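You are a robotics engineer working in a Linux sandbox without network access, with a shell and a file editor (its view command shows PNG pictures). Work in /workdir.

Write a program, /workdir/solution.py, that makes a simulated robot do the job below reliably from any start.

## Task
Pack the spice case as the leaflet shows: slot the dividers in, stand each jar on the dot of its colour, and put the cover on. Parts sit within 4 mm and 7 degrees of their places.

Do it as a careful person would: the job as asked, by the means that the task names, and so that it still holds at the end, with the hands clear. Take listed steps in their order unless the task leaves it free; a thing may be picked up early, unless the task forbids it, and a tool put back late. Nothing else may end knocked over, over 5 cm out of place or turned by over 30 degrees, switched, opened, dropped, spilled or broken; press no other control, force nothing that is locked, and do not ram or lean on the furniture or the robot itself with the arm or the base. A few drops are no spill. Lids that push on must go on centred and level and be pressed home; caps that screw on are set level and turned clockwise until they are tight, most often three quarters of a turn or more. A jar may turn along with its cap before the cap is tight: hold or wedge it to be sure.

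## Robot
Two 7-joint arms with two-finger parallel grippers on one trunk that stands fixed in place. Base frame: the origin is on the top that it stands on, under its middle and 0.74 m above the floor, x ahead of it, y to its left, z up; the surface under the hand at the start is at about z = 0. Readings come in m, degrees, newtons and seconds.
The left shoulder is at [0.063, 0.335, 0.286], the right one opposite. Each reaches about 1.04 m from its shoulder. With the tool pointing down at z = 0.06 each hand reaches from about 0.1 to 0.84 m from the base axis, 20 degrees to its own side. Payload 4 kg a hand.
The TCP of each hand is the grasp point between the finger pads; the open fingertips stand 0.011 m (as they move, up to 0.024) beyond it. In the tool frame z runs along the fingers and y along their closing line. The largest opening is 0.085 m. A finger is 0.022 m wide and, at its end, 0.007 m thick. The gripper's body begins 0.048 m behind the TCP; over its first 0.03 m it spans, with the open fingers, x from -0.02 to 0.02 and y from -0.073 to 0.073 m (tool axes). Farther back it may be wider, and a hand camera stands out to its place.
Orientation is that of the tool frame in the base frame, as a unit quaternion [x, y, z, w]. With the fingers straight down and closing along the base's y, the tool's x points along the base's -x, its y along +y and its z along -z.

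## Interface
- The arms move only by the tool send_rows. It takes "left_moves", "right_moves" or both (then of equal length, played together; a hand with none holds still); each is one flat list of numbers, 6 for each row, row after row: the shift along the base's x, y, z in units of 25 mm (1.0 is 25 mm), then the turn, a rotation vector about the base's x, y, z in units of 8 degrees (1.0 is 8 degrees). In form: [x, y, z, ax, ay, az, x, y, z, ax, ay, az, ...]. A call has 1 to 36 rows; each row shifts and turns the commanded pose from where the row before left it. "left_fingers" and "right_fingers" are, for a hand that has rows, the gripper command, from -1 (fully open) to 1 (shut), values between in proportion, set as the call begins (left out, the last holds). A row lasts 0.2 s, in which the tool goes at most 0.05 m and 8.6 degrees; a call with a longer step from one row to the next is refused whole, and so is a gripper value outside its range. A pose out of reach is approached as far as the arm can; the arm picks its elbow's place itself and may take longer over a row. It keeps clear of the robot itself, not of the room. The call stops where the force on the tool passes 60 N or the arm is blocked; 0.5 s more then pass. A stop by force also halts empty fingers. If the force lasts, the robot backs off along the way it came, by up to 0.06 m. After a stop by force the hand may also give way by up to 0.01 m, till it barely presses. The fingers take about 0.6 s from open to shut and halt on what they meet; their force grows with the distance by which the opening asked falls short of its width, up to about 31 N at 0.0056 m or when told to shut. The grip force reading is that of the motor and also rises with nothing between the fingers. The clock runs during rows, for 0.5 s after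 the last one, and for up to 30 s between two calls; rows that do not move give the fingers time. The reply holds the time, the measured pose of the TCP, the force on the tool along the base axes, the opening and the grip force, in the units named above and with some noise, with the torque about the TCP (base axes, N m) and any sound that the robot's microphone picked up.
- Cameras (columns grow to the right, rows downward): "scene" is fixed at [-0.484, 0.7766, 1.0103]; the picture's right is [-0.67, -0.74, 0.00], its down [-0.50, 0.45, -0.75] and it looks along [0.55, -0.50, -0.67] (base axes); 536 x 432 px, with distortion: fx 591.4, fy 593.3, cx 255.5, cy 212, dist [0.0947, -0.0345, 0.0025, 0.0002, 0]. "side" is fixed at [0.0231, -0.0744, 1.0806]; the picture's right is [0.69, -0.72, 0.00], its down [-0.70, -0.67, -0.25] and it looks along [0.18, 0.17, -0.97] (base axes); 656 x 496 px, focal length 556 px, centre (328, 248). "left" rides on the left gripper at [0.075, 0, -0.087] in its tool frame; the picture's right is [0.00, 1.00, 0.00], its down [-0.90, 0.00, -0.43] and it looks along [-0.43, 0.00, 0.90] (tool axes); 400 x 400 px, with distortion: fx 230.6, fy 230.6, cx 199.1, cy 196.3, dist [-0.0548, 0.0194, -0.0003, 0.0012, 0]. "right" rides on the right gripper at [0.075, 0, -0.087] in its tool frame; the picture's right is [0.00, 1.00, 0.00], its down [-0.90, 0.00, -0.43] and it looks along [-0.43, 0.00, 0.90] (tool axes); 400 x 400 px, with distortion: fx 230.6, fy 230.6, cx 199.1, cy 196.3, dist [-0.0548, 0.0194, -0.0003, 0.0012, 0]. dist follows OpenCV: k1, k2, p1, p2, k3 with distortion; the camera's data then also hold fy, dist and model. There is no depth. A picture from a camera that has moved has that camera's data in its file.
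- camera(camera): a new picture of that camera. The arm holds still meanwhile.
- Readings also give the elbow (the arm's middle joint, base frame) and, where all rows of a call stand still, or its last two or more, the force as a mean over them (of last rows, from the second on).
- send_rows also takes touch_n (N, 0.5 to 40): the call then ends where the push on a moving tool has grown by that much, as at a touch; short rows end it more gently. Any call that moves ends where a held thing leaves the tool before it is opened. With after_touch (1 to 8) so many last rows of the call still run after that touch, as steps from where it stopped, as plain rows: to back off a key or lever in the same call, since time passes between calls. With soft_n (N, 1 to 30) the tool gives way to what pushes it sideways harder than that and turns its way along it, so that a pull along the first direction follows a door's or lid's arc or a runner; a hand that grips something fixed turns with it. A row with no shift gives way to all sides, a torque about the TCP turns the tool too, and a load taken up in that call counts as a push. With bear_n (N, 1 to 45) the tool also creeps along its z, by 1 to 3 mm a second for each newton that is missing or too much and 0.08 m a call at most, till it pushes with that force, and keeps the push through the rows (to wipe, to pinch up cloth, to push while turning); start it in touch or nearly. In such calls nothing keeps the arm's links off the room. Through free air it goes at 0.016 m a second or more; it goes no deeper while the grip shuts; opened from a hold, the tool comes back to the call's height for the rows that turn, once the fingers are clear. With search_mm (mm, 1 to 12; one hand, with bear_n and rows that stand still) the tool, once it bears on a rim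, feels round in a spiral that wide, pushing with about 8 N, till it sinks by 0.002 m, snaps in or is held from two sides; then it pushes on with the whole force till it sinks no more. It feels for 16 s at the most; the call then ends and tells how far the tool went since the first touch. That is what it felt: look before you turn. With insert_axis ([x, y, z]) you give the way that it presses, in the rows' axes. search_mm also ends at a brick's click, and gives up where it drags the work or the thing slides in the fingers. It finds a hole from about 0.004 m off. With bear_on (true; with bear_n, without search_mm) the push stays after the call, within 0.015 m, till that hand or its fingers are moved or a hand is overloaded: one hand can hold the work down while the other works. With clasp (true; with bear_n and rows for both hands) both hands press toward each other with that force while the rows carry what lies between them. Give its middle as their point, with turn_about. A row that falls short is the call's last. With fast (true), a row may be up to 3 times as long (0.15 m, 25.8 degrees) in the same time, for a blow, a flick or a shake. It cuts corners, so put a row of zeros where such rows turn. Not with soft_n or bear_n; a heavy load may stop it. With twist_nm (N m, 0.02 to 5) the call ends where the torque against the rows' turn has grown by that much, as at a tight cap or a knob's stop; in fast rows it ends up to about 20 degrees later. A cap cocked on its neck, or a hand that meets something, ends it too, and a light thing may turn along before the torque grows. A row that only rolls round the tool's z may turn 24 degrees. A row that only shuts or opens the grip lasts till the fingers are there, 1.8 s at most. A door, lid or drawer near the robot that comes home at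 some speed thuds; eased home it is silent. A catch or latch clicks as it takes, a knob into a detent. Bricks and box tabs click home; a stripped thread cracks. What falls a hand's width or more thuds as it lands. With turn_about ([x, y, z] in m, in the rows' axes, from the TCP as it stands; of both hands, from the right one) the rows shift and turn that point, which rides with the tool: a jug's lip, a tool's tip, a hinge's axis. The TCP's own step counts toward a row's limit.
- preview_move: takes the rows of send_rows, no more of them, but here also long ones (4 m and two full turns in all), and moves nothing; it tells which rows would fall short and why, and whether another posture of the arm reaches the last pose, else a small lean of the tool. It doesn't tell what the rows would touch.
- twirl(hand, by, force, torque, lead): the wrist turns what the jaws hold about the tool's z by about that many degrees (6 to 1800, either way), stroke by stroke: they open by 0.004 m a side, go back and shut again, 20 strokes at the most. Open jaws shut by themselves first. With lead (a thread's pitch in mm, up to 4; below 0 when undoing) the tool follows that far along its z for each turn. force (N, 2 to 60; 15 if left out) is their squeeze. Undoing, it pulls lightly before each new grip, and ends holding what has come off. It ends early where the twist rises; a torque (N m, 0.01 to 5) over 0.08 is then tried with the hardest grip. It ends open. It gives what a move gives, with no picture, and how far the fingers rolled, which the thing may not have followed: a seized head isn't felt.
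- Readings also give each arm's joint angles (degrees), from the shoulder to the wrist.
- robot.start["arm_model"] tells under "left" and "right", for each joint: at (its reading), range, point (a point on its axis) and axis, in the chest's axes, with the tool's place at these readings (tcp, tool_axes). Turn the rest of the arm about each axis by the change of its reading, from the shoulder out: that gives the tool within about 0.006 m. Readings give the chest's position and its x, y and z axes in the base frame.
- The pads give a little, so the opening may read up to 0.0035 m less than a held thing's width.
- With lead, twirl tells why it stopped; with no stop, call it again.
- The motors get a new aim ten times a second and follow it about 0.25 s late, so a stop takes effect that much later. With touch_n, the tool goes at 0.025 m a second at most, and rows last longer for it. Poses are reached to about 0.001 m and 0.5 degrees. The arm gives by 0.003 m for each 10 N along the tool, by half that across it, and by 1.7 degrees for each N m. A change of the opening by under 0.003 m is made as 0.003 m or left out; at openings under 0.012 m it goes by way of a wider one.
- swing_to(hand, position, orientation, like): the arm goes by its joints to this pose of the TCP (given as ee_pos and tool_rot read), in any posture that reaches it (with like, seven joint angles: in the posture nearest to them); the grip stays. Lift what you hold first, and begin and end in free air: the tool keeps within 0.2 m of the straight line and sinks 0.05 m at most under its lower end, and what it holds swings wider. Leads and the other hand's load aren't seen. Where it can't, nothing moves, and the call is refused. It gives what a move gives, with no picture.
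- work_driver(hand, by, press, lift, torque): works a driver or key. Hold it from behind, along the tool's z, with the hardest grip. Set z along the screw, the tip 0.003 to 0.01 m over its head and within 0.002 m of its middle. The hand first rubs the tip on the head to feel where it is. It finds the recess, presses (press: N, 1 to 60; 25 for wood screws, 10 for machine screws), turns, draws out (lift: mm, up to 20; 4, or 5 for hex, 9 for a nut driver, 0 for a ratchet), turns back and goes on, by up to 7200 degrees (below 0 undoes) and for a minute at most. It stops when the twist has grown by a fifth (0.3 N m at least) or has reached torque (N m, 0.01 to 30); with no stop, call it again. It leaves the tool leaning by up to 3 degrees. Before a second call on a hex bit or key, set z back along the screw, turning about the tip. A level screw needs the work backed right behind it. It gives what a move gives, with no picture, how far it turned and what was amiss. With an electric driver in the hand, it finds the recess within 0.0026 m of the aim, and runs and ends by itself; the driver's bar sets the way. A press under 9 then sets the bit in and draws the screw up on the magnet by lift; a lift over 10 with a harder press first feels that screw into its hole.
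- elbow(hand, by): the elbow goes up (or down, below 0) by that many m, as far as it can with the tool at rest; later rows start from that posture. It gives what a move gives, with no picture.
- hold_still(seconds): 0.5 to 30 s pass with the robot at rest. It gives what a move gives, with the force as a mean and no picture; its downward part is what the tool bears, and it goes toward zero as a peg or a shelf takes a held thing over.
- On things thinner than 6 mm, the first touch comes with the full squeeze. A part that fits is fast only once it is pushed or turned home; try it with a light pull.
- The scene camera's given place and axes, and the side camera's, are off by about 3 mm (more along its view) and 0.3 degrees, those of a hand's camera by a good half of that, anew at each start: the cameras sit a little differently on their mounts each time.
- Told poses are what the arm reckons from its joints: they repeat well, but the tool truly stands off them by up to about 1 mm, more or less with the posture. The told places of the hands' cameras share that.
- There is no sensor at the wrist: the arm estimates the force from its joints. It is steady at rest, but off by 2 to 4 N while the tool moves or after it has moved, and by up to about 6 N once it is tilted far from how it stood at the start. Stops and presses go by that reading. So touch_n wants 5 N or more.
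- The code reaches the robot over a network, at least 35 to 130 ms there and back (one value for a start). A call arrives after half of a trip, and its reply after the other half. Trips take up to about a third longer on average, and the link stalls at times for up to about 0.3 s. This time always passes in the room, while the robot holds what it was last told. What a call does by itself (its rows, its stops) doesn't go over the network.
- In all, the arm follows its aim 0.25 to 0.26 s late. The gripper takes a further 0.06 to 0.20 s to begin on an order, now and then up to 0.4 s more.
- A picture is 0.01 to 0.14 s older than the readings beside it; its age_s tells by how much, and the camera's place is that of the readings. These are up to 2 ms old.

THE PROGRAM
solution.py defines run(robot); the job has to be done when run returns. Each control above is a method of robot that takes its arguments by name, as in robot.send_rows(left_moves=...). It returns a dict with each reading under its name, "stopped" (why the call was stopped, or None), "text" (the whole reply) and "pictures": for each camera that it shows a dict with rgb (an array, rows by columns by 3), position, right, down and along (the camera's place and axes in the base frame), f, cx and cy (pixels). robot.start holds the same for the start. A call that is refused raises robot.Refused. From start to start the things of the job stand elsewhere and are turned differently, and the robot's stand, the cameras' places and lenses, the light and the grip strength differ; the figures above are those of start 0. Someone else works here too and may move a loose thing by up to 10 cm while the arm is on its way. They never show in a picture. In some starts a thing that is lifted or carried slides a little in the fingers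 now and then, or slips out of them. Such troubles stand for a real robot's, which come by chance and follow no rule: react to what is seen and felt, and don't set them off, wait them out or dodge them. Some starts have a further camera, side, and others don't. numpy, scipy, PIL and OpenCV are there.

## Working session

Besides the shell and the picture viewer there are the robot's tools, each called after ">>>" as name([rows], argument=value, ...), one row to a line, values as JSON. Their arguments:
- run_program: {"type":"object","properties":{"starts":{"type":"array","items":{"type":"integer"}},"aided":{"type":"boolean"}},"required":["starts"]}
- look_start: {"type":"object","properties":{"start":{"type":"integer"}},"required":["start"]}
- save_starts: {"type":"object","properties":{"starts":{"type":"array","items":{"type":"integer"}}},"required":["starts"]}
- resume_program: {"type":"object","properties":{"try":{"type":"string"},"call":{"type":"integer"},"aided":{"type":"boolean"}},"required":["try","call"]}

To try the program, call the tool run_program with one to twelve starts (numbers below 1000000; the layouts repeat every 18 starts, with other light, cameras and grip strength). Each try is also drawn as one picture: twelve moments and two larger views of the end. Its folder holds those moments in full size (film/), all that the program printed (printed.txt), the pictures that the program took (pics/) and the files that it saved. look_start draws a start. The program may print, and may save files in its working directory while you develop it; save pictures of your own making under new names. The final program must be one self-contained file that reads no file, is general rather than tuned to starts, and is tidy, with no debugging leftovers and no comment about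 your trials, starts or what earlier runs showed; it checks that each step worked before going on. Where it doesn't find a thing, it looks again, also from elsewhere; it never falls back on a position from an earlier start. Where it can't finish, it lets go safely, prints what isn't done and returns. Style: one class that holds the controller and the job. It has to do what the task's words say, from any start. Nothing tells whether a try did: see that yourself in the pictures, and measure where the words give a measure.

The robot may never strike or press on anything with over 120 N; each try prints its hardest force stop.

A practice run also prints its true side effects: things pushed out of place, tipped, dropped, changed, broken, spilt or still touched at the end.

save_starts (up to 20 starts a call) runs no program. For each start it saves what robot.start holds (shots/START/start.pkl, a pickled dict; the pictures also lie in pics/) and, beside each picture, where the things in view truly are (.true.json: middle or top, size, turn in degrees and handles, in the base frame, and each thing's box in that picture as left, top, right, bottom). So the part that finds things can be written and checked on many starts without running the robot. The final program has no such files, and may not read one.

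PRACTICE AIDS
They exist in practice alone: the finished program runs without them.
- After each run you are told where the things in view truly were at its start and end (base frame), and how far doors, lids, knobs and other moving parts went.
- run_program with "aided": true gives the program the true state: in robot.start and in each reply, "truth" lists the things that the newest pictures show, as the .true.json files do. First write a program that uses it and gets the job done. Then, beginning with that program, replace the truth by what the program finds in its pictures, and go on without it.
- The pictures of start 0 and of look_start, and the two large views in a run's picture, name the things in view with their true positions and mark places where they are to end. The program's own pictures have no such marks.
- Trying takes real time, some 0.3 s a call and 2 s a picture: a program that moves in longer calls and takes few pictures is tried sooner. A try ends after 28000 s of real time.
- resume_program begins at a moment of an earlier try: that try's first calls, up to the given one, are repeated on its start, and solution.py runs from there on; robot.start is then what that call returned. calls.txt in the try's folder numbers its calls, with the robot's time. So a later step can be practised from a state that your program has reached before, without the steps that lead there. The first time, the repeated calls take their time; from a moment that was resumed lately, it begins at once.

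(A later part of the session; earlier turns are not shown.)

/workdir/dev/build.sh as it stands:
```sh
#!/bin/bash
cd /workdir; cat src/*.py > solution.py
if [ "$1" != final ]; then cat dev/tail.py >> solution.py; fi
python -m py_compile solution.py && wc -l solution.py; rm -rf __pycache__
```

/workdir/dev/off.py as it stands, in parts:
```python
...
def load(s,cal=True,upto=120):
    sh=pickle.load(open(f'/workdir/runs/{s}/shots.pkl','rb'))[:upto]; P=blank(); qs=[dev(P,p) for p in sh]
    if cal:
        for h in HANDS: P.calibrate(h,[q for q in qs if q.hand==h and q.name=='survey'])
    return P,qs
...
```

```bash
cd /workdir; head -c 29000 src/e_job.py
```

```text
    # ------------------------------------------------------------------ planning

    @staticmethod
    def fingertips(point, spin, lean, depth=0.0):
        """The frame of fingertips that come from a side and stand a depth past a point."""
        return shift(*point) @ turn(z=spin) @ turn(y=lean) @ shift(z=-depth) @ DOWN

    @staticmethod
    def grip(width, opening, tips, graze=0.0, righting=np.eye(4)):
        """A kind of grip: the width that the fingers close on, the opening to come in with, its tool poses,
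        how far the fingers may stop short on what lies below, and how their closing moves the thing."""
        return SimpleNamespace(width=width, opening=opening, grasps=np.array(tips) @ shift(z=-fingertip(width)),
                               graze=graze, righting=righting)

    def kinds_of_grip(self, name):
        """A thing's grips in its frame.

        It is packed with the first; the second serves to pass it to the other hand, the third to move it clear.
        """
        def corner(lean):
            """How far the corner of a leaning finger lies below the middle of its tip."""
            return 0.011 * abs(np.sin(np.radians(lean)))

        if name == "cover":
            handle = [self.fingertips((0, 0, 0.052 + corner(lean)), spin, lean)
                      for spin in (0, 180) for lean in (0, -10, 10, -20, 20)]
            return [self.grip(0.006, 0.03, handle)]
        if name in JARS:
            cap = [self.fingertips((0, 0, 0.0525 + 0.007 * np.cos(np.radians(lean)) + corner(lean)), spin, lean, 0.007)
                   for spin in range(0, 360, 15) for lean in (0, -12, 12, -20, 20, -28, 28, -36, 36, -48, 48, -60, 60)]
            body = [self.fingertips((0, 0, 0.02), spin, lean, 0.008 if abs(lean) < 140 else -0.002)
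                    for spin in range(0, 360, 10) for lean in range(-180, 180, 15) if abs(lean) > 70]
            ends = [self.fingertips((0, 0, 0.035), spin, 90, 0.008) @ turn(z=quarter)
                    for spin in range(0, 360, 10) for quarter in (-90, 90)]
            return [self.grip(0.036, 0.056, cap), self.grip(0.05, 0.07, body), self.grip(0.07, OPEN, ends)]
        top = [self.fingertips((x, 0, 0.022 + corner(lean)), spin, lean)
               for x in ((0,) if name == LONG else (-0.022, 0.022)) for spin in (0, 180) for lean in range(-36, 37, 6)]
        faces = [turn(z=end) @ self.fingertips((HALF_LENGTH[name] - 0.016, 0, 0.022), 0, lean) @ turn(z=spin)
                 for end in (0, 180) for spin in (0, 180) for lean in range(-15, 200, 15)]
        return [self.grip(0.003, 0.024, top), self.grip(0.003, 0.02, faces)]

    def edge_grips(self, name, roll):
        """The grips across the long edges of a divider that is rolled from upright until it lies flat or nearly so."""
        grips, tilt = [], round(roll % 180 - 90)
        for slant in {0, tilt} if abs(tilt) < 35 else (0,):
            sine, cosine = abs(np.sin(np.radians(slant))), np.cos(np.radians(slant))
            facing = turn(x=slant + 90 * np.sign(roll))
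            tips = [shift(s * (HALF_LENGTH[name] - inset), 0, 0.022) @ facing
                    @ self.fingertips((0, 0, 0), spin, 0, 0.022 * sine + 0.003)
                    for s in (-1, 1) for inset in (0.006, 0.013, 0.022, 0.034, 0.046) for spin in (0, 180)]
            width = 0.044 * cosine + 0.003 * sine
            grips.append(self.grip(width, width + 0.011, tips, graze=0.0045 * (abs(tilt - slant) < 10)))
        return grips

    def righting_grips(self, name, roll):
        """The grips from above that stand a leaning divider upright as they close."""
        if not 8 < abs(roll) < 55:
            return []
        sine, cosine, end = np.sin(np.radians(roll)), np.cos(np.radians(roll)), HALF_LENGTH[name] - 0.02
        righting = turn(x=roll) @ shift(y=0.044 * sine - 0.007 * sine / cosine)
        tips = [righting @ self.fingertips((x, 0, 0.044 * cosine - 0.014), spin, lean)
                for x in np.linspace(-end, end, 9) for spin in (0, 180) for lean in (0, -12, 12)]
        return [self.grip(0.003, 0.012 + 0.014 * abs(sine) / cosine, tips, righting=righting)]

    def grips_for(self, name, goals):
        """The kinds of grip that can take a thing, as it rests, to the goals or, with none, up for the other hand."""
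        pose, grips = self.things[name], self.grips[name]
        roll = np.degrees(np.arctan2(-pose[2, 1], pose[2, 2]))
        if goals is None:
            return grips[:2] + (self.edge_grips(name, roll) if name in DIVIDERS else [])
        if goals[0][2, 2] < 0.3:
            return grips[1:]
        return grips[:1] * bool(pose[2, 2] > 0.3) + (self.righting_grips(name, roll) if name in DIVIDERS else [])

    def places(self, name):
        """The poses at which a thing sits in the case."""
        if name in JARS:
            place, turns = shift(*self.cells[name], FLOOR), range(0, 360, 15)
        elif name in CROSS:
            place, turns = shift((CROSS.index(name) - 0.5) * CELL, 0, FLOOR), (90, -90)
        else:
            place, turns = shift(z=FLOOR if name == LONG else COVER_SEAT), (0, 180)
        return np.array([self.things["case"] @ place @ turn(z=z) for z in turns])

    def free_places(self, name, blocked):
        """Poses on bare table or board to which a jar or the cover can be moved, well away from some points."""
        pose = self.things[name]
        if pose[2, 2] > 0.3:
            stance = turn(z=heading(pose[:3, 0]))
        else:
            levelling = turn(*swing(pose[:3, 2], unit(pose[:3, 2] * (1, 1, 0))))
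            stance = shift(z=0.025) @ levelling @ shift(*-middle(pose)) @ pose
        spots = np.array(list(itertools.product(np.arange(0.14, 0.5, 0.015), np.arange(-0.5, 0.5, 0.015), [0])))
        outlines = spots[:, None] + apply(stance, self.load_balls(name, np.eye(4))[::3, :3]) * (1.1, 1.1, 0)
        pictures = self.overview + self.first_overview
        bare = np.max([np.max([self.evidence([p], look, outlines) for p in pictures], 0).mean(1)
                       for look in ("table", "grey")], 0)
        room = self.gap(outlines + 0.02 * UP, self.obstacles(name, "tray")).min(1)
        away = KDTree(blocked[:, :2]).query(outlines[..., :2])[0].min(1)
        reach = np.min([norm(spots[:, :2] - self.shoulder[hand][:2], axis=1) for hand in HANDS], 0)
        costs = (excess(0.9 - bare, 0.15) + excess(0.05 - room, 0.025) + excess(0.07 - away, 0.025)
                 + excess(np.abs(reach - 0.38) - 0.08, 0.07)
                 + 5 * norm(spots - pose[:3, 3], axis=1) + 3 * norm(spots - self.things["case"][:3, 3], axis=1))
        chosen = []
        for i in np.argsort(costs):
            new = all(norm(spots[i] - spot) > 0.05 for spot in chosen)
            if new and len(chosen) < 4 and room[i] > 0.02 and bare[i] > 0.5:
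                chosen.append(spots[i])
        return [shift(*spot) @ turn(z=z) @ stance for spot in chosen for z in range(0, 360 if name in JARS else 1, 20)]

    def crowding(self, name, poses, stations, margin):
        """A cost for a hand that comes close to other things at its stations (distance back, opening)."""
        solids = self.obstacles(name)
        room = np.min([self.clearance(poses @ shift(z=-back), self.hand_balls(opening), solids)
                       for back, opening in stations], 0)
        rear = np.array([ball for ball in self.hand_balls(OPEN) if ball[2] < -0.09])
        low = excess(CRUISE - self.clearance(poses, rear, []), 0.03)
        return np.where(room > 0.001, 3 * excess(margin - room, margin), np.inf) + low

    def reluctance(self, poses):
        """A cost for tool poses like those that have been tried in vain; none is tried more than twice."""
        tries = np.zeros(len(poses))
        for miss in self.missed:
            tries += ((norm(poses[:, :3, 3] - miss[:3, 3], axis=1) < 0.008) & (angle(poses[:, :3, 2], miss[:3, 2]) < 10)
                      & (np.abs(poses[:, :3, 1] @ miss[:3, 1]) > 0.95))
        return np.where(tries < 2, 2 * tries, np.inf)

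    def put_costs(self, hand, name, starts, grasps, goals, width):
        """The cost of carrying a thing from tool poses with their grasps (rows) to each of the goals (columns)."""
        puts = goals[None] @ grasps[:, None]
        costs = np.maximum(self.strain(hand, puts), self.strain(hand, shift(z=0.09) @ puts))
        costs += np.abs(self.split(hand, puts)[2] - self.split(hand, starts)[2][:, None]) / 300
        # The other hand has to watch from the side, which a wrist that leans its way would block.
        costs += 0.3 * puts[..., 0, 1] ** 2 + excess(SIDE[hand] * puts[..., 1, 2] - 0.25, 0.25)
        usable = np.isfinite(costs)
        if usable.any():
            stations = ((0, width + 0.009), (0.05, width + 0.009), (0.09, OPEN))
            costs[usable] += self.crowding(name, puts[usable], stations, 0.008)
        return costs

    def options(self, name, goals=None):
        """The ways of taking a thing to one of the goals or, with none, up for the other hand; best first."""
        pose, options = self.things[name], []
        for grip in self.grips_for(name, goals):
            grasps = grip.grasps[(pose @ grip.grasps)[:, 2, 2] < -0.6]
            if not len(grasps):
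                continue
            picks = pose @ grasps
            ends = None if goals is None else np.array(goals) @ inv(grip.righting)
            stations = ((grip.graze, grip.width), (grip.graze, grip.opening), (0.035, OPEN), (0.09, OPEN))
            common = self.crowding(name, picks, stations, 0.015)
            common += (angle(picks[:, :3, 2], -UP) / 25) ** 2 + self.reluctance(picks)
            for hand in HANDS:
                costs = (common + np.maximum(self.strain(hand, picks), self.strain(hand, picks @ shift(z=-0.09)))
                         + 2 * norm(picks[:, :2, 3] - self.shoulder[hand][:2], axis=1)
                         + excess(-SIDE[hand] * picks[:, 1, 3] - 0.15, 0.1)
                         + np.abs(self.split(hand, picks)[2] - self.roll(hand)) / 720)
                usable = np.flatnonzero(np.isfinite(costs))
                if not len(usable):
                    continue
                if goals is None:
                    rest = [[self.handing_costs(name, inv(grasp), grip.width).min()] for grasp in grasps[usable]]
                else:
                    rest = self.put_costs(hand, name, picks[usable], grasps[usable], ends, grip.width)
                options += [SimpleNamespace(**vars(grip), name=name, hand=hand, grasp=grasps[i],
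                                            goal=None if goals is None else ends[np.argmin(row)],
                                            cost=costs[i] + min(row))
                            for i, row in zip(usable, rest) if np.isfinite(min(row))]
        return sorted(options, key=lambda option: option.cost)

    def handing_costs(self, name, held, width):
        """For each packing grasp, a cost for coming close to the hand in whose tool frame the thing is held."""
        grip, holder = self.grips[name][0], self.hand_solids(np.eye(4), width + 0.012)
        room = np.inf
        for back, opening in ((0, grip.opening), (0.035, OPEN)):
            balls = self.hand_balls(opening)
            centres = apply(held @ grip.grasps @ shift(z=-back), balls[:, :3])
            room = np.minimum(room, (self.gap(centres, holder) - balls[:, 3]).min(1))
        between = angle((held @ grip.grasps)[:, :3, 2], UP)
        return np.where(room > 0.006, excess(0.025 - room, 0.015) + excess(between - 100, 50), np.inf)

    def meetings(self, hand, name, held, width):
        """Tool poses at which a hand can offer a thing, each with a plan for the other hand to take it; best first."""
        def awkwardness(hand, poses):
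            lean = angle(poses[..., :3, 2], -UP)
            return self.strain(hand, poses) + excess(lean - 45, 20) + excess(0.4 + SIDE[hand] * poses[..., 1, 2], 0.4)

        taker, grip, places = OTHER[hand], self.grips[name][0], self.places(name)
        costs = self.handing_costs(name, held, width) + (angle(grip.grasps[:, :3, 2], -UP) / 25) ** 2
        costs += self.put_costs(taker, name, places[0] @ grip.grasps, grip.grasps, places, grip.width).min(1)
        chosen = np.argsort(costs)[:min(30, np.isfinite(costs).sum())]
        offers = np.array([shift(x, y, 0.2) @ turn(z=SIDE[hand] * 90 + z) @ turn(y=lean) @ turn(z=spin) @ DOWN
                           for x in (0.3, 0.4) for y in (-0.1, 0, 0.1) for z in range(-60, 61, 20)
                           for lean in (20, 35, 50, 65, 80) for spin in range(0, 360, 20)])
        takes = (offers @ held)[:, None] @ grip.grasps[chosen]
        costs = (costs[chosen] + awkwardness(hand, offers)[:, None]
                 + np.maximum(awkwardness(taker, takes), awkwardness(taker, takes @ shift(z=-0.09))))
        cheapest = np.argsort(costs, axis=None)[:min(300, np.isfinite(costs).sum())]
        found, balls, solids = [], self.hand_balls(OPEN), self.obstacles(name)
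        for i, j in zip(*np.unravel_index(cheapest, costs.shape)):
            new = not any(near(offers[i], offer, 0.05, 25) for offer, _ in found)
            if new and len(found) < 6 and self.clearance([offers[i], takes[i, j]], balls, solids).min() > 0.03:
                plan = SimpleNamespace(**vars(grip), name=name, hand=taker, grasp=grip.grasps[chosen[j]])
                found.append((offers[i], plan))
        return found

    def lift(self, name, pick, balls):
        """The shift that raises a thing; outside the case it steps aside from what overhangs it."""
        steps = [shift(z=0.05)] + [shift(*point) for point in circle(0.025, 0.05, count=8)]
        rises = np.array([shift(z=z) for z in (-0.015, 0, 0.03, 0.06)])
        room = [self.clearance(rises @ step @ pick, balls, self.obstacles(name)).min() for step in steps]
        return steps[0 if room[0] > 0.006 or self.over_case(name, 0) else np.argmax(room)]

    def plan(self, name, goals=None):
        """The best option for which there is a route that the arm can follow."""
        failed = []
        for plan in self.options(name, goals):
            hand, pick = plan.hand, self.things[name] @ plan.grasp
            if len(failed) == 12 or any(h == hand and near(pick, pose, 0.03, 16) for h, pose in failed):
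                continue
            failed.append((hand, pick))
            self.park(OTHER[hand])
            loaded = np.vstack([self.hand_balls(plan.width), self.load_balls(name, inv(plan.grasp))])
            plan.lift = self.lift(name, pick, loaded)
            there = self.way(hand, pick @ shift(z=-0.09))
            if goals is None:
                if (there and self.meetings(hand, name, inv(plan.grasp), plan.width)
                        and self.in_reach(hand, [*there, pick, plan.lift @ pick])):
                    return plan
                continue
            put = plan.goal @ plan.grasp
            across = self.route(hand, plan.lift @ pick, shift(z=0.08) @ put, self.split(hand, pick)[2], loaded,
                                self.obstacles(name) + self.arm_solids(OTHER[hand]))
            if there and across and self.in_reach(hand, [*there, pick, *across, put]):
                return plan
        return None

    def clearing(self, name):
        """A plan that moves aside a jar or the cover: one close to a thing or its place, or the thing itself."""
        outline = self.load_balls(name, np.eye(4))[::3, :3]
        points = np.vstack([apply(self.things[name], outline), apply(self.places(name)[0], outline)])
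        gaps = {other: 0.02 if other == name else self.gap(points, self.solids({other: pose})).min()
                for other, pose in self.things.items() if other in (*JARS, "cover")}
        for other in sorted(gaps, key=lambda other: (self.cleared[other, name], gaps[other])):
            goals = self.free_places(other, points) if gaps[other] < 0.07 and self.cleared[other, name] < 3 else []
            plan = goals and self.plan(other, goals)
            if plan:
                self.cleared[other, name] += 1
                return plan
        return None

    def pushes(self, name):
        """Ways to push a fallen divider by an edge to where it is easier to take, best first.

        Each is a hand, a tool pose with the shut fingers beside that edge, and a shift.
        """
        pose, solids, found = self.things[name], self.obstacles(name), []
        outline = apply(pose, self.load_balls(name, np.eye(4))[:, :3]) + 0.003 * UP
        lowest = apply(pose, self.sides(name))[..., 2].min()
        for (a, b), slant in itertools.product(apply(pose, self.sides(name)), (0, -30, 30)):
            inward = unit((a + b - 2 * apply(pose, [(0, 0, 0.022)])[0]) * (-1, -1, 0))
            way = turn(z=slant)[:3, :3] @ inward
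            tips, common = [], []
            for t, spin, lean in itertools.product((0.5, 0.35, 0.65, 0.15, 0.85), range(0, 360, 45), (0, -15, 15)):
                x, y, z = a + t * (b - a) - 0.017 * inward
                # Fingers that reach down to its lowest corner still catch it if it slides flat.
                for level in (lowest, z)[:1 + (z > lowest + 0.003)]:
                    tips.append(self.fingertips((x, y, level - 0.003), heading(inward) + spin, lean))
                    common.append(3 * abs(t - 0.5) + abs(lean) / 15 + abs(slant) / 30 + (level > lowest))
            starts = self.grip(0, 0, tips).grasps
            common = common + self.reluctance(starts)
            for reach in (0.02, 0.04, 0.06):
                step = (reach + 0.008) * way
                lines = np.array([shift(*t * step) @ starts for t in np.linspace(0, 1, round(reach / 0.01) + 1)])
                crowded = np.max([self.crowding(name, poses, ((0.007, 0), (0.05, 0)), 0.005) for poses in lines], 0)
                costs = np.array([common + crowded + self.strain(hand, lines).max(0) + 2 * norm(a - self.shoulder[hand])
                                  for hand in HANDS])
                if np.isfinite(costs.min()):
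                    i, j = np.unravel_index(costs.argmin(), costs.shape)
                    self.things[name] = shift(*reach * way) @ pose
                    taking = min([option.cost for option in self.options(name)] + [12])
                    swept = outline + np.linspace(0 * way, reach * way, 30)[:, None]
                    blocked = (self.gap(swept, solids) < -0.0007).any(0).mean()
                    found.append((costs.min() + taking + 40 * blocked + 20 * reach, HANDS[i], starts[j], step))
            self.things[name] = pose
        return [each[1:] for each in sorted(found, key=lambda each: each[0])]

    def squarings(self, name):
        """Ways to push a cross divider square from a cell that it cuts into, best first, in the form of pushes."""
        place, skew, found = self.places(name)[0], self.skew[name], []
        reach = 0.047 * np.tan(np.radians(abs(skew))) + 0.004
        for end, spin, lean in itertools.product((-1, 1), (0, 180), (0, -15, 15)):
            side = np.sign(end * skew)
            tips = self.fingertips((end * 0.036, side * (0.008 + reach), 0.0395), spin, lean)
            starts = place @ self.grip(0, 0, [tips]).grasps
            common = self.crowding(name, starts, ((0, 0), (0.05, 0)), 0.005) + abs(lean) / 15
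            for hand in HANDS:
                cost = (common + self.strain(hand, starts))[0] + 2 * norm(place[:3, 3] - self.shoulder[hand])
                if np.isfinite(cost):
                    found.append((cost, hand, starts[0], -side * reach * place[:3, 1]))
        return [each[1:] for each in sorted(found, key=lambda each: each[0])]

    # ------------------------------------------------------------------ handling

    def back_off(self, hand, distance=0.09):
        """Draws a hand back along its fingers and opens it; a watching hand that is in its way makes room."""
        goal = self.tool[hand] @ shift(z=-distance)
        if not self.follow(hand, [goal], step=0.02) and self.watched is not None:
            self.park(OTHER[hand])
            self.travel(hand, goal)
        self.fingers(hand, OPEN)

    def take(self, plan):
        """Closes a hand on a thing, looking at it twice on the way in; tells whether it has it."""
        hand, name = plan.hand, plan.name
        for back in (0.09, 0.035):
            before = self.things[name]
            station = before @ plan.grasp @ shift(z=-back)
            if not (self.travel(hand, station) if back == 0.09 else self.follow(hand, [station], step=0.015)):
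                return False
            picture = self.look(hand)
            alone = self.refine(name, before, [picture])
            offered = middle(before)[2] > CRUISE
            seen = alone.quality >= 0.5 and (name not in JARS or offered or alone.colour >= 0.3)
            if not seen or not self.alike(name, before, alone.pose, 0.012, 15):
                self.back_off(hand, 0.09 - back)
                return False
            self.sources[name] = [picture, *self.sources[name]]
            pose = self.refine(name, before, self.sources[name]).pose
            self.things[name] = pose if self.alike(name, before, pose, 0.012, 15) else alone.pose
        pick = self.things[name] @ plan.grasp
        self.fingers(hand, plan.opening)
        if self.settle(hand, pick @ shift(z=-0.028)) and self.settle(hand, pick):
            self.fingers(hand, 0)
            if abs(self.width[hand] - plan.width) < 0.0012 + 0.06 * plan.width:
                self.load = SimpleNamespace(hand=hand, name=name, width=plan.width,
                                            grip=inv(plan.grasp) @ plan.righting,
                                            origin=self.things.pop(name) @ plan.righting)
                return True
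            self.fingers(hand, plan.opening)
        self.missed.append(pick)
        self.back_off(hand)
        return False

    def pick(self, plan):
        """Takes a thing and lifts it; tells whether it is held."""
        if not self.take(plan):
            self.review(middle(self.things[plan.name]), lost=plan.name)
            return False
        self.follow(plan.hand, [shift(z=0.02) @ self.tool[plan.hand], plan.lift @ self.tool[plan.hand]], step=0.01)
        return self.gripping()

    def gripping(self):
        """Whether the load is still between the fingers; if it has slipped out, it is looked for."""
        if self.load and self.width[self.load.hand] < 0.5 * self.load.width:
            load, self.load = self.load, None
            place = middle(self.tool[load.hand] @ load.grip)
            self.robot.hold_still(seconds=3)
            self.follow(load.hand, [shift(z=0.04) @ self.tool[load.hand]])
            self.fingers(load.hand, OPEN)
            self.review(place, lost=load.name)
        return self.load is not None

    def release(self):
        load, self.load = self.load, None
        self.things[load.name], self.sources[load.name] = self.tool[load.hand] @ load.grip, []
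        self.fingers(load.hand, load.width + 0.009)
        self.back_off(load.hand)

    def push(self, name, ways):
        """Pushes a divider in the first way that an arm can and looks at it again; tells whether that was tried."""
        for hand, start, step in ways[:6]:
            self.park(OTHER[hand])
            path = self.way(hand, shift(z=0.07) @ start)
            if path and self.in_reach(hand, [*path, start, shift(*step) @ start]) and self.drive(hand, path):
                self.missed.append(start)
                self.fingers(hand, 0)
                self.follow(hand, [shift(z=-0.002) @ start], step=0.003, touch_n=6)
                if near(self.tool[hand], start, 0.012, 5):
                    self.follow(hand, [shift(*step) @ self.tool[hand]], step=0.003, touch_n=12)
                end = self.tool[hand]
                self.follow(hand, [shift(*-0.003 * unit(step)) @ end, shift(z=0.09) @ end], step=0.02)
                self.fingers(hand, OPEN)
                self.review(middle(self.things.get(name, self.things["case"])) + step, lost=name)
                return True
        return False

    def hand_over(self):
        """Passes the load to the other hand, which takes it the way it is packed; tells whether that hand has it."""
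        load = self.load
        hand, name = load.hand, load.name
        for offer, plan in self.meetings(hand, name, load.grip, load.width):
            self.park(plan.hand)
            path = self.way(hand, offer)
            arrived = path and self.in_reach(hand, path) and self.drive(hand, path)
            if not self.gripping():
                return False
            if not arrived or not self.sight(with_case=False)[0]:
                continue
            self.load, self.things[name], self.sources[name] = None, self.tool[hand] @ load.grip, [self.look(hand)]
            pick = self.things[name] @ plan.grasp
            path = self.way(plan.hand, pick @ shift(z=-0.09))
            if path and self.in_reach(plan.hand, [*path, pick]) and self.take(plan):
                self.load.origin = None
                self.fingers(hand, load.width + 0.016)
                self.back_off(hand)
                self.park(hand)
                return self.gripping()
            self.load = load
            del self.things[name]
        self.park(OTHER[hand])
        self.set_down(load.origin)
        return False

    def pictures(self, hand):
        """What a hand's camera shows, and the other's if it is watching."""
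        return [self.look(hand)] + ([self.look(OTHER[hand])] if self.watched is not None else [])

    def sight(self, with_case=True):
        """Measures the load in the fingers and the case together; tells for each whether it was seen."""
        load, pictures = self.load, self.pictures(self.load.hand)
        tool, best = pictures[0].tool, None
        for scale in (1, 3):
            rocking = 0.4 if load.width < 0.01 else 1.5 if load.name in JARS else 5
            spread = (0.003 * scale, 0.0003, 0.003 * scale, rocking, 3.5 * scale, 0.3)
            guesses = [self.guess(load.name, tool @ load.grip, spread, tool @ shift(z=0.015))]
            guesses += [self.loose_guess("case", self.things["case"], 0.7)] * with_case
            self.fit(guesses, pictures, self.others(*(guess.name for guess in guesses)))
            if not best or guesses[0].quality > best[0].quality:
                best = guesses
            if best[0].quality > 0.62:
                break
        seen = [guess.quality > 0.45 for guess in best]
        if seen[0]:
            load.grip = inv(tool) @ best[0].pose
        if with_case and seen[1]:
            self.things["case"] = best[1].pose
        return seen

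    def load_costs(self, goals):
        """The cost of taking the load to each of the goals."""
        load = self.load
        return self.put_costs(load.hand, load.name, self.tool[load.hand][None], inv(load.grip)[None],
                              goals, load.width)[0]

    def best_place(self):
        """The load's place in the case that suits the hand best, or None if it can reach none."""
        load, places = self.load, self.places(self.load.name)
        costs = self.load_costs(places)
        costs -= 2 * np.array([near(self.tool[load.hand], place @ inv(load.grip), 0.2, 8) for place in places])
        return places[costs.argmin()] if np.isfinite(costs.min()) else None

    def hover(self, goal):
        """The tool's pose when the load is just above all that is in the case."""
        top = CAPS if set(JARS) & set(self.packed) else RIM
        return shift(z=top + 0.008 - goal[2, 3]) @ goal @ inv(self.load.grip)

    def watch(self, goal):
        """Has the free hand look at the load and the case from the side, clear of the other hand's way down and up."""
        load = self.load
        if self.watched is None:
            put = goal @ inv(load.grip)
            corners = rectangle(0.0875, 0.059, RIM) + rectangle(0.0875, 0.059, 0)
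            points = np.vstack([apply(self.tool[load.hand], self.load_balls(load.name, load.grip)[::4, :3]),
                                apply(self.things["case"], corners)])
            across, descent = heading(put[:3, 1]), put @ inv(self.tool[load.hand])
            keep_off = [(descent @ pose, size) for pose, size in self.arm_solids(load.hand)]
            keep_off += self.hand_solids(put @ shift(z=-0.09), OPEN)
            if self.go_to_view(OTHER[load.hand], points, (0.28, 0.32, 0.38), (55, 45, 35, 65),
                               lambda bearing: 2 * np.sin(np.radians(bearing - across)) ** 2, keep_off):
                self.watched = self.tool[load.hand]

    def aim(self):
        """Brings the load over its place until the pictures show it there; returns that place, or None."""
        hand = self.load.hand
        for _ in range(6):
            goal = self.best_place()
            if goal is None:
                break
            if self.watched is not None and not near(self.watched, self.hover(goal), 0.02, 12):
                self.park(OTHER[ha
```

```bash
cd /workdir; tail -c +29001 src/e_job.py
```

```text
nd])
            arrived = self.travel(hand, self.hover(goal))
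            if arrived and self.gripping():
                self.watch(goal)
                load_seen, case_seen = self.sight()
            if not self.gripping():
                break
            if not arrived or not load_seen:
                self.park(OTHER[hand])
                if not arrived:
                    self.park(hand)
            elif not case_seen:
                self.review(middle(self.things["case"]), lost="case")
                self.search("case")
            elif self.best_place() is not None and near(self.tool[hand], self.hover(self.best_place()), 0.005, 3):
                return self.best_place()
        return None

    def misfit(self, name, pose):
        """How a pose differs from the thing's place in the case: sideways, in height and in angle."""
        places = self.places(name)
        error = inv(places[np.argmax(places[:, :3, 0] @ pose[:3, 0])]) @ pose
        off = middle(error) - middle(np.eye(4))
        if name in DIVIDERS and off[2] < 0.04:
            # Between the walls its ends and bottom are hidden, and it has no play along its length.
            off *= (0.4, 1, 0.5 if off[2] < 0.01 else 1)
        elif name in JARS and off[2] < 0.01:
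            # In its cell a jar's bottom is hidden, and it can only stand on the floor.
            off *= (1, 1, 0.6)
        return norm(off[:2]), off[2], angle(error[:3, 2], UP) if name in JARS else norm(rotvec(error))

    def lower(self, goal, offset, touch):
        """Lowers the load from above its place, first just past the rim and then home; tells whether it got there."""
        load = self.load
        aside = shift(*offset * unit(np.cross(self.tool[load.hand][:3, 1], UP)))
        if not self.settle(load.hand, aside @ shift(z=RIM + 0.004 - goal[2, 3]) @ goal @ inv(load.grip)):
            return False
        for height in (0,) if load.name in JARS else (RIM - 0.01 - goal[2, 3], 0):
            self.follow(load.hand, [aside @ shift(z=height - 0.001) @ goal @ inv(load.grip)], step=0.003, touch_n=touch)
            if self.width[load.hand] < 0.5 * load.width or not all(self.sight()):
                return False
            sideways, high, turned = self.misfit(load.name, self.tool[load.hand] @ load.grip)
            if sideways > 0.0035 or high > height + 0.0025 or turned > 3:
                return False
            places = self.places(load.name)
            goal, aside = places[np.argmax(places[:, :3, 0] @ goal[:3, 0])], np.eye(4)
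        return True

    def insert(self):
        """Puts the load in its place; where it catches, it is lifted and tried again a little to one side."""
        hand, name = self.load.hand, self.load.name
        for offset, touch in ((0, 7), (0, 9), (0.0012, 9), (-0.0012, 9), (0.0024, 12), (-0.0024, 12)):
            goal = self.aim()
            if goal is None:
                break
            above = self.hover(goal)[2, 3]
            if self.lower(goal, offset, touch):
                self.release()
                self.inspect(name, self.pictures(hand))
                break
            self.follow(hand, [shift(z=max(above - self.tool[hand][2, 3], 0)) @ self.tool[hand]], step=0.01)
            if not self.gripping():
                break
        if self.watched is not None:
            self.park(OTHER[hand])
        if self.load:
            self.set_down(None if name in JARS else self.load.origin)

    def inspect(self, name, pictures):
        """Measures a thing that has been let go together with the case; what seems amiss gets a second look."""
        place = middle(self.things[name])
        for again in (False, True):
            if again:
                pictures = self.look_round(place, 0.3, 3)
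            guesses = [self.loose_guess(each, self.things[each], 0.6) for each in (name, "case")]
            if pictures and min(g.quality for g in self.fit(guesses, pictures, self.others(name, "case"))) > 0.45:
                self.things.update({guess.name: guess.pose for guess in guesses})
                self.sources[name] = pictures
                if self.in_place(name) or again:
                    return
        self.review(place, lost=name)

    def set_down(self, goal):
        """Sets the load down at a pose or, with none, upright on a free spot, and looks where it has come to rest."""
        load = self.load
        if goal is None:
            self.things[load.name] = self.places(load.name)[0]
            goals = np.array(self.free_places(load.name, self.things["case"][None, :3, 3]) or [self.things[load.name]])
            del self.things[load.name]
            goal = goals[self.load_costs(goals).argmin()]
        self.travel(load.hand, shift(z=0.04) @ goal @ inv(load.grip))
        if self.gripping():
            self.sight(with_case=False)
            for offset in (0, 0.001, -0.001, 0.002, -0.002):
                put = goal @ shift(y=offset) @ inv(load.grip)
                self.settle(load.hand, shift(z=0.02) @ put)
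                self.follow(load.hand, [shift(z=-0.002) @ put], step=0.003, touch_n=7)
                if not self.in_slot(load.name, goal) or near(self.tool[load.hand], put, 0.005, 5):
                    break
            self.release()
            self.review(middle(goal))

    # ------------------------------------------------------------------ the job

    def in_place(self, name):
        """Whether a thing is packed; one that has been seen in its place counts as a part of the case from then on."""
        if name in self.things:
            sideways, high, turned = self.misfit(name, self.things[name])
            if sideways < 0.0035 and abs(high) < 0.003 and turned < 5:
                del self.things[name]
                self.packed[name] = inv(self.things["case"]) @ self.places(name)[0]
                self.shapes["case"] = self.case_shape()
        return name in self.packed

    def pending(self):
        """What is left of the first step that is not done."""
        steps = ([name for name in step if not self.in_place(name)] for step in STEPS)
        return next(filter(None, steps), None)

    def over_case(self, name, margin):
        """Whether a thing's middle is within a margin of the case's outline."""
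        return (np.abs(middle(inv(self.things["case"]) @ self.things[name])[:2]) - margin < (0.0875, 0.059)).all()

    def effort(self, name):
        """Which thing comes first: one that lies on the case, then the one that is easiest to pack."""
        if name not in self.things:
            return np.inf
        if self.over_case(name, 0.02):
            return -1
        options = self.options(name, self.places(name))
        return options[0].cost if options else 1000

    def straighten(self, name):
        """Pushes an askew cross divider square, or takes out a jar that is in the way; tells whether that was tried."""
        wedged = any(self.over_case(jar, 0.02) and self.things[jar][2, 2] < 0.98 for jar in JARS if jar in self.things)
        if abs(self.skew[name]) < 4.5 or wedged or self.cleared[name, name] > 4:
            return False
        if self.push(name, self.squarings(name)):
            self.cleared[name, name] += 1
            return True
        for jar in set(JARS) & set(self.packed):
            x, y, _ = middle(inv(self.places(name)[0]) @ self.places(jar)[0])
            if abs(y) < CELL and np.sign(x * y) * self.skew[name] > 6:
                self.cleared[name, name] += 1
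                self.things[jar] = self.things["case"] @ self.packed.pop(jar)
                self.shapes["case"] = self.case_shape()
                goals = self.free_places(jar, self.things["case"][None, :3, 3])
                if goals and (plan := self.plan(jar, goals)) and self.pick(plan):
                    self.set_down(plan.goal)
                return True
        return False

    def advance(self, names):
        """Packs one of the things, directly or by way of the other hand, or else clears the way to one."""
        names = sorted(names, key=self.effort)
        self.search(names[0])
        names = [name for name in names if name in self.things]
        for name in names:
            plan = self.plan(name, self.places(name))
            if plan or name != "cover" and self.things[name][2, 2] < 0.9 and (plan := self.plan(name)):
                if self.pick(plan) and (plan.goal is not None or self.hand_over()):
                    self.insert()
                return
        for name in names:
            sunk = self.over_case(name, 0) and middle(self.things[name])[2] < RIM - 0.01
            fallen = name in DIVIDERS and not self.in_slot(name, self.things[name])
            if fallen and not sunk and self.push(name, self.pushes(name)):
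                return
            plan = self.clearing(name) or name != "cover" and self.plan(name)
            if plan:
                if self.pick(plan):
                    if plan.goal is not None:
                        self.set_down(plan.goal)
                    elif self.hand_over():
                        self.insert()
                return
        raise RuntimeError(f"no hand can take the {names[0]}")

    def run(self):
        try:
            self.survey()
            tries = Counter()
            while names := self.pending():
                tries[len(self.packed)] += 1
                if tries[len(self.packed)] > 12:
                    raise RuntimeError(f"the {names[0]} does not go into its place")
                if not any(self.straighten(name) for name in CROSS):
                    self.advance(names)
            print("The case is packed.")
        except (RuntimeError, self.robot.Refused) as reason:
            left = [name for step in STEPS for name in step if name not in self.packed]
            print(f"Stopped: {reason}. Not packed: {', '.join(left)}.")
            if self.load:
                self.set_down(self.load.origin)
        for hand in HANDS:
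            self.park(hand)


def run(robot):
    Packer(robot).run()
```

```bash
cd /workdir; sleep 500; wc -l /tmp/a0.txt /tmp/a1.txt; cat /tmp/a0.txt /tmp/a1.txt | grep -v "\[\] " | head -60
```

```text
  54 /tmp/a0.txt
  56 /tmp/a1.txt
 110 total
193 13 ['pepper off 19'] [0.76 0.51]
139 13 ['basket MISSING'] [0.57 0.5 ]
131 5 ['basket MISSING'] [0.62 0.46]
125 17 ['basket MISSING'] [0.53 0.56]
119 11 ['basket MISSING'] [0.62 0.48]
77 5 ['basket MISSING'] [0.62 0.48]
6039 9 ['pepper MISSING'] [0.7  0.66]
3613 13 ['pepper off 23'] [0.76 0.5 ]
169 7 ['leaflet off 11'] [0.8  0.56]
137 11 ['basket MISSING'] [0.62 0.46]
113 5 ['basket MISSING'] [0.62 0.48]
95 5 ['basket MISSING', 'pepper off 14'] [0.62 0.48]
83 11 ['basket MISSING'] [0.62 0.48]
```

```bash
cd /workdir; sleep 60; wc -l /tmp/a0.txt /tmp/a1.txt; cat > /tmp/m.py <<'E'
import pickle,numpy as np
res={}
for k in (0,1): res.update(pickle.load(open(f'/tmp/t60_{k}.pkl','rb')))
print(len(res))
names=set(n for r in res.values() for n in r['rec'])
for n in sorted(names):
    T=[];F=[]
    for s,r in res.items():
        rec=r['rec'].get(n,[])
        t=[x for x in rec if x[3]<0.009]; f=[x for x in rec if x[3]>0.02]
        if t:
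            b=max(t,key=lambda x:2*x[0]+x[1]); T.append((b[0],b[1],s))
            fl=[x for x in f if x[2]]
            if fl:
                bf=max(fl,key=lambda x:2*x[0]+x[1]); F.append((round((2*b[0]+b[1])-(2*bf[0]+bf[1]),2),s))
    T=np.array(T)
    print(n,len(T),'q min',np.round(np.sort(T[:,0])[:4],2),'col min',np.round(np.sort(T[:,1])[:4],2),'false-likely margins',sorted(F)[:5])
E
python /tmp/m.py
```

```text
  57 /tmp/a0.txt
  56 /tmp/a1.txt
 113 total
113
basket 105 q min [0.52 0.57 0.58 0.59] col min [0.33 0.35 0.36 0.37] false-likely margins [(0.05, 6001), (0.17, 3610), (0.17, 6040), (0.19, 132), (0.19, 3617)]
case 113 q min [0.64 0.65 0.65 0.65] col min [0.56 0.56 0.57 0.57] false-likely margins [(0.58, 3614), (0.63, 60), (0.65, 5406), (0.66, 7210), (0.72, 7207)]
cover 113 q min [0.73 0.74 0.74 0.74] col min [0.7  0.7  0.7  0.83] false-likely margins [(0.84, 6053), (0.85, 46), (0.86, 190), (0.87, 6023), (0.88, 5405)]
first cross divider 113 q min [0.58 0.61 0.61 0.62] col min [0.42 0.47 0.53 0.56] false-likely margins []
leaflet 112 q min [0.72 0.73 0.73 0.73] col min [0.34 0.5  0.53 0.55] false-likely margins [(0.29, 5402), (0.29, 7204), (0.3, 5408), (0.32, 3613), (0.32, 7202)]
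long divider 113 q min [0.57 0.58 0.59 0.59] col min [0.46 0.5  0.56 0.57] false-likely margins []
mint 113 q min [0.56 0.6  0.6  0.61] col min [0.63 0.64 0.64 0.65] false-likely margins []
paprika 113 q min [0.53 0.57 0.57 0.57] col min [0.7  0.71 0.73 0.76] false-likely margins []
pepper 112 q min [0.47 0.5  0.51 0.53] col min [0.63 0.64 0.66 0.66] false-likely margins [(-0.08, 3613), (0.05, 139), (0.31, 6040)]
rack 113 q min [0.52 0.55 0.56 0.56] col min [0.68 0.69 0.69 0.7 ] false-likely margins []
salt 113 q min [0.63 0.64 0.64 0.64] col min [0.51 0.59 0.63 0.63] false-likely margins []
second cross divider 113 q min [0.59 0.62 0.62 0.62] col min [0.29 0.3  0.38 0.42] false-likely margins []
sumac 113 q min [0.58 0.59 0.59 0.59] col min [0.61 0.61 0.62 0.62] false-likely margins []
tray 113 q min [0.65 0.68 0.68 0.68] col min [0.73 0.78 0.79 0.81] false-likely margins [(0.64, 196), (0.66, 142), (0.7, 3616), (0.75, 3604), (0.78, 115)]
turmeric 113 q min [0.51 0.52 0.55 0.56] col min [0.59 0.62 0.64 0.66] false-likely margins []
```

```bash
cd /workdir; cp -r src src_v11; dev/build.sh final; cp solution.py dev/final_v12.py; grep -nE "open\(|pickle|Debug|log\.txt|truth" solution.py; awk 'length>120' solution.py | wc -l; tail -5 solution.py; md5sum solution.py
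```

```text
1827 solution.py
0
            self.park(hand)


def run(robot):
    Packer(robot).run()
c45a806d69cb743f9f7c805aa0eb11db  solution.py
```

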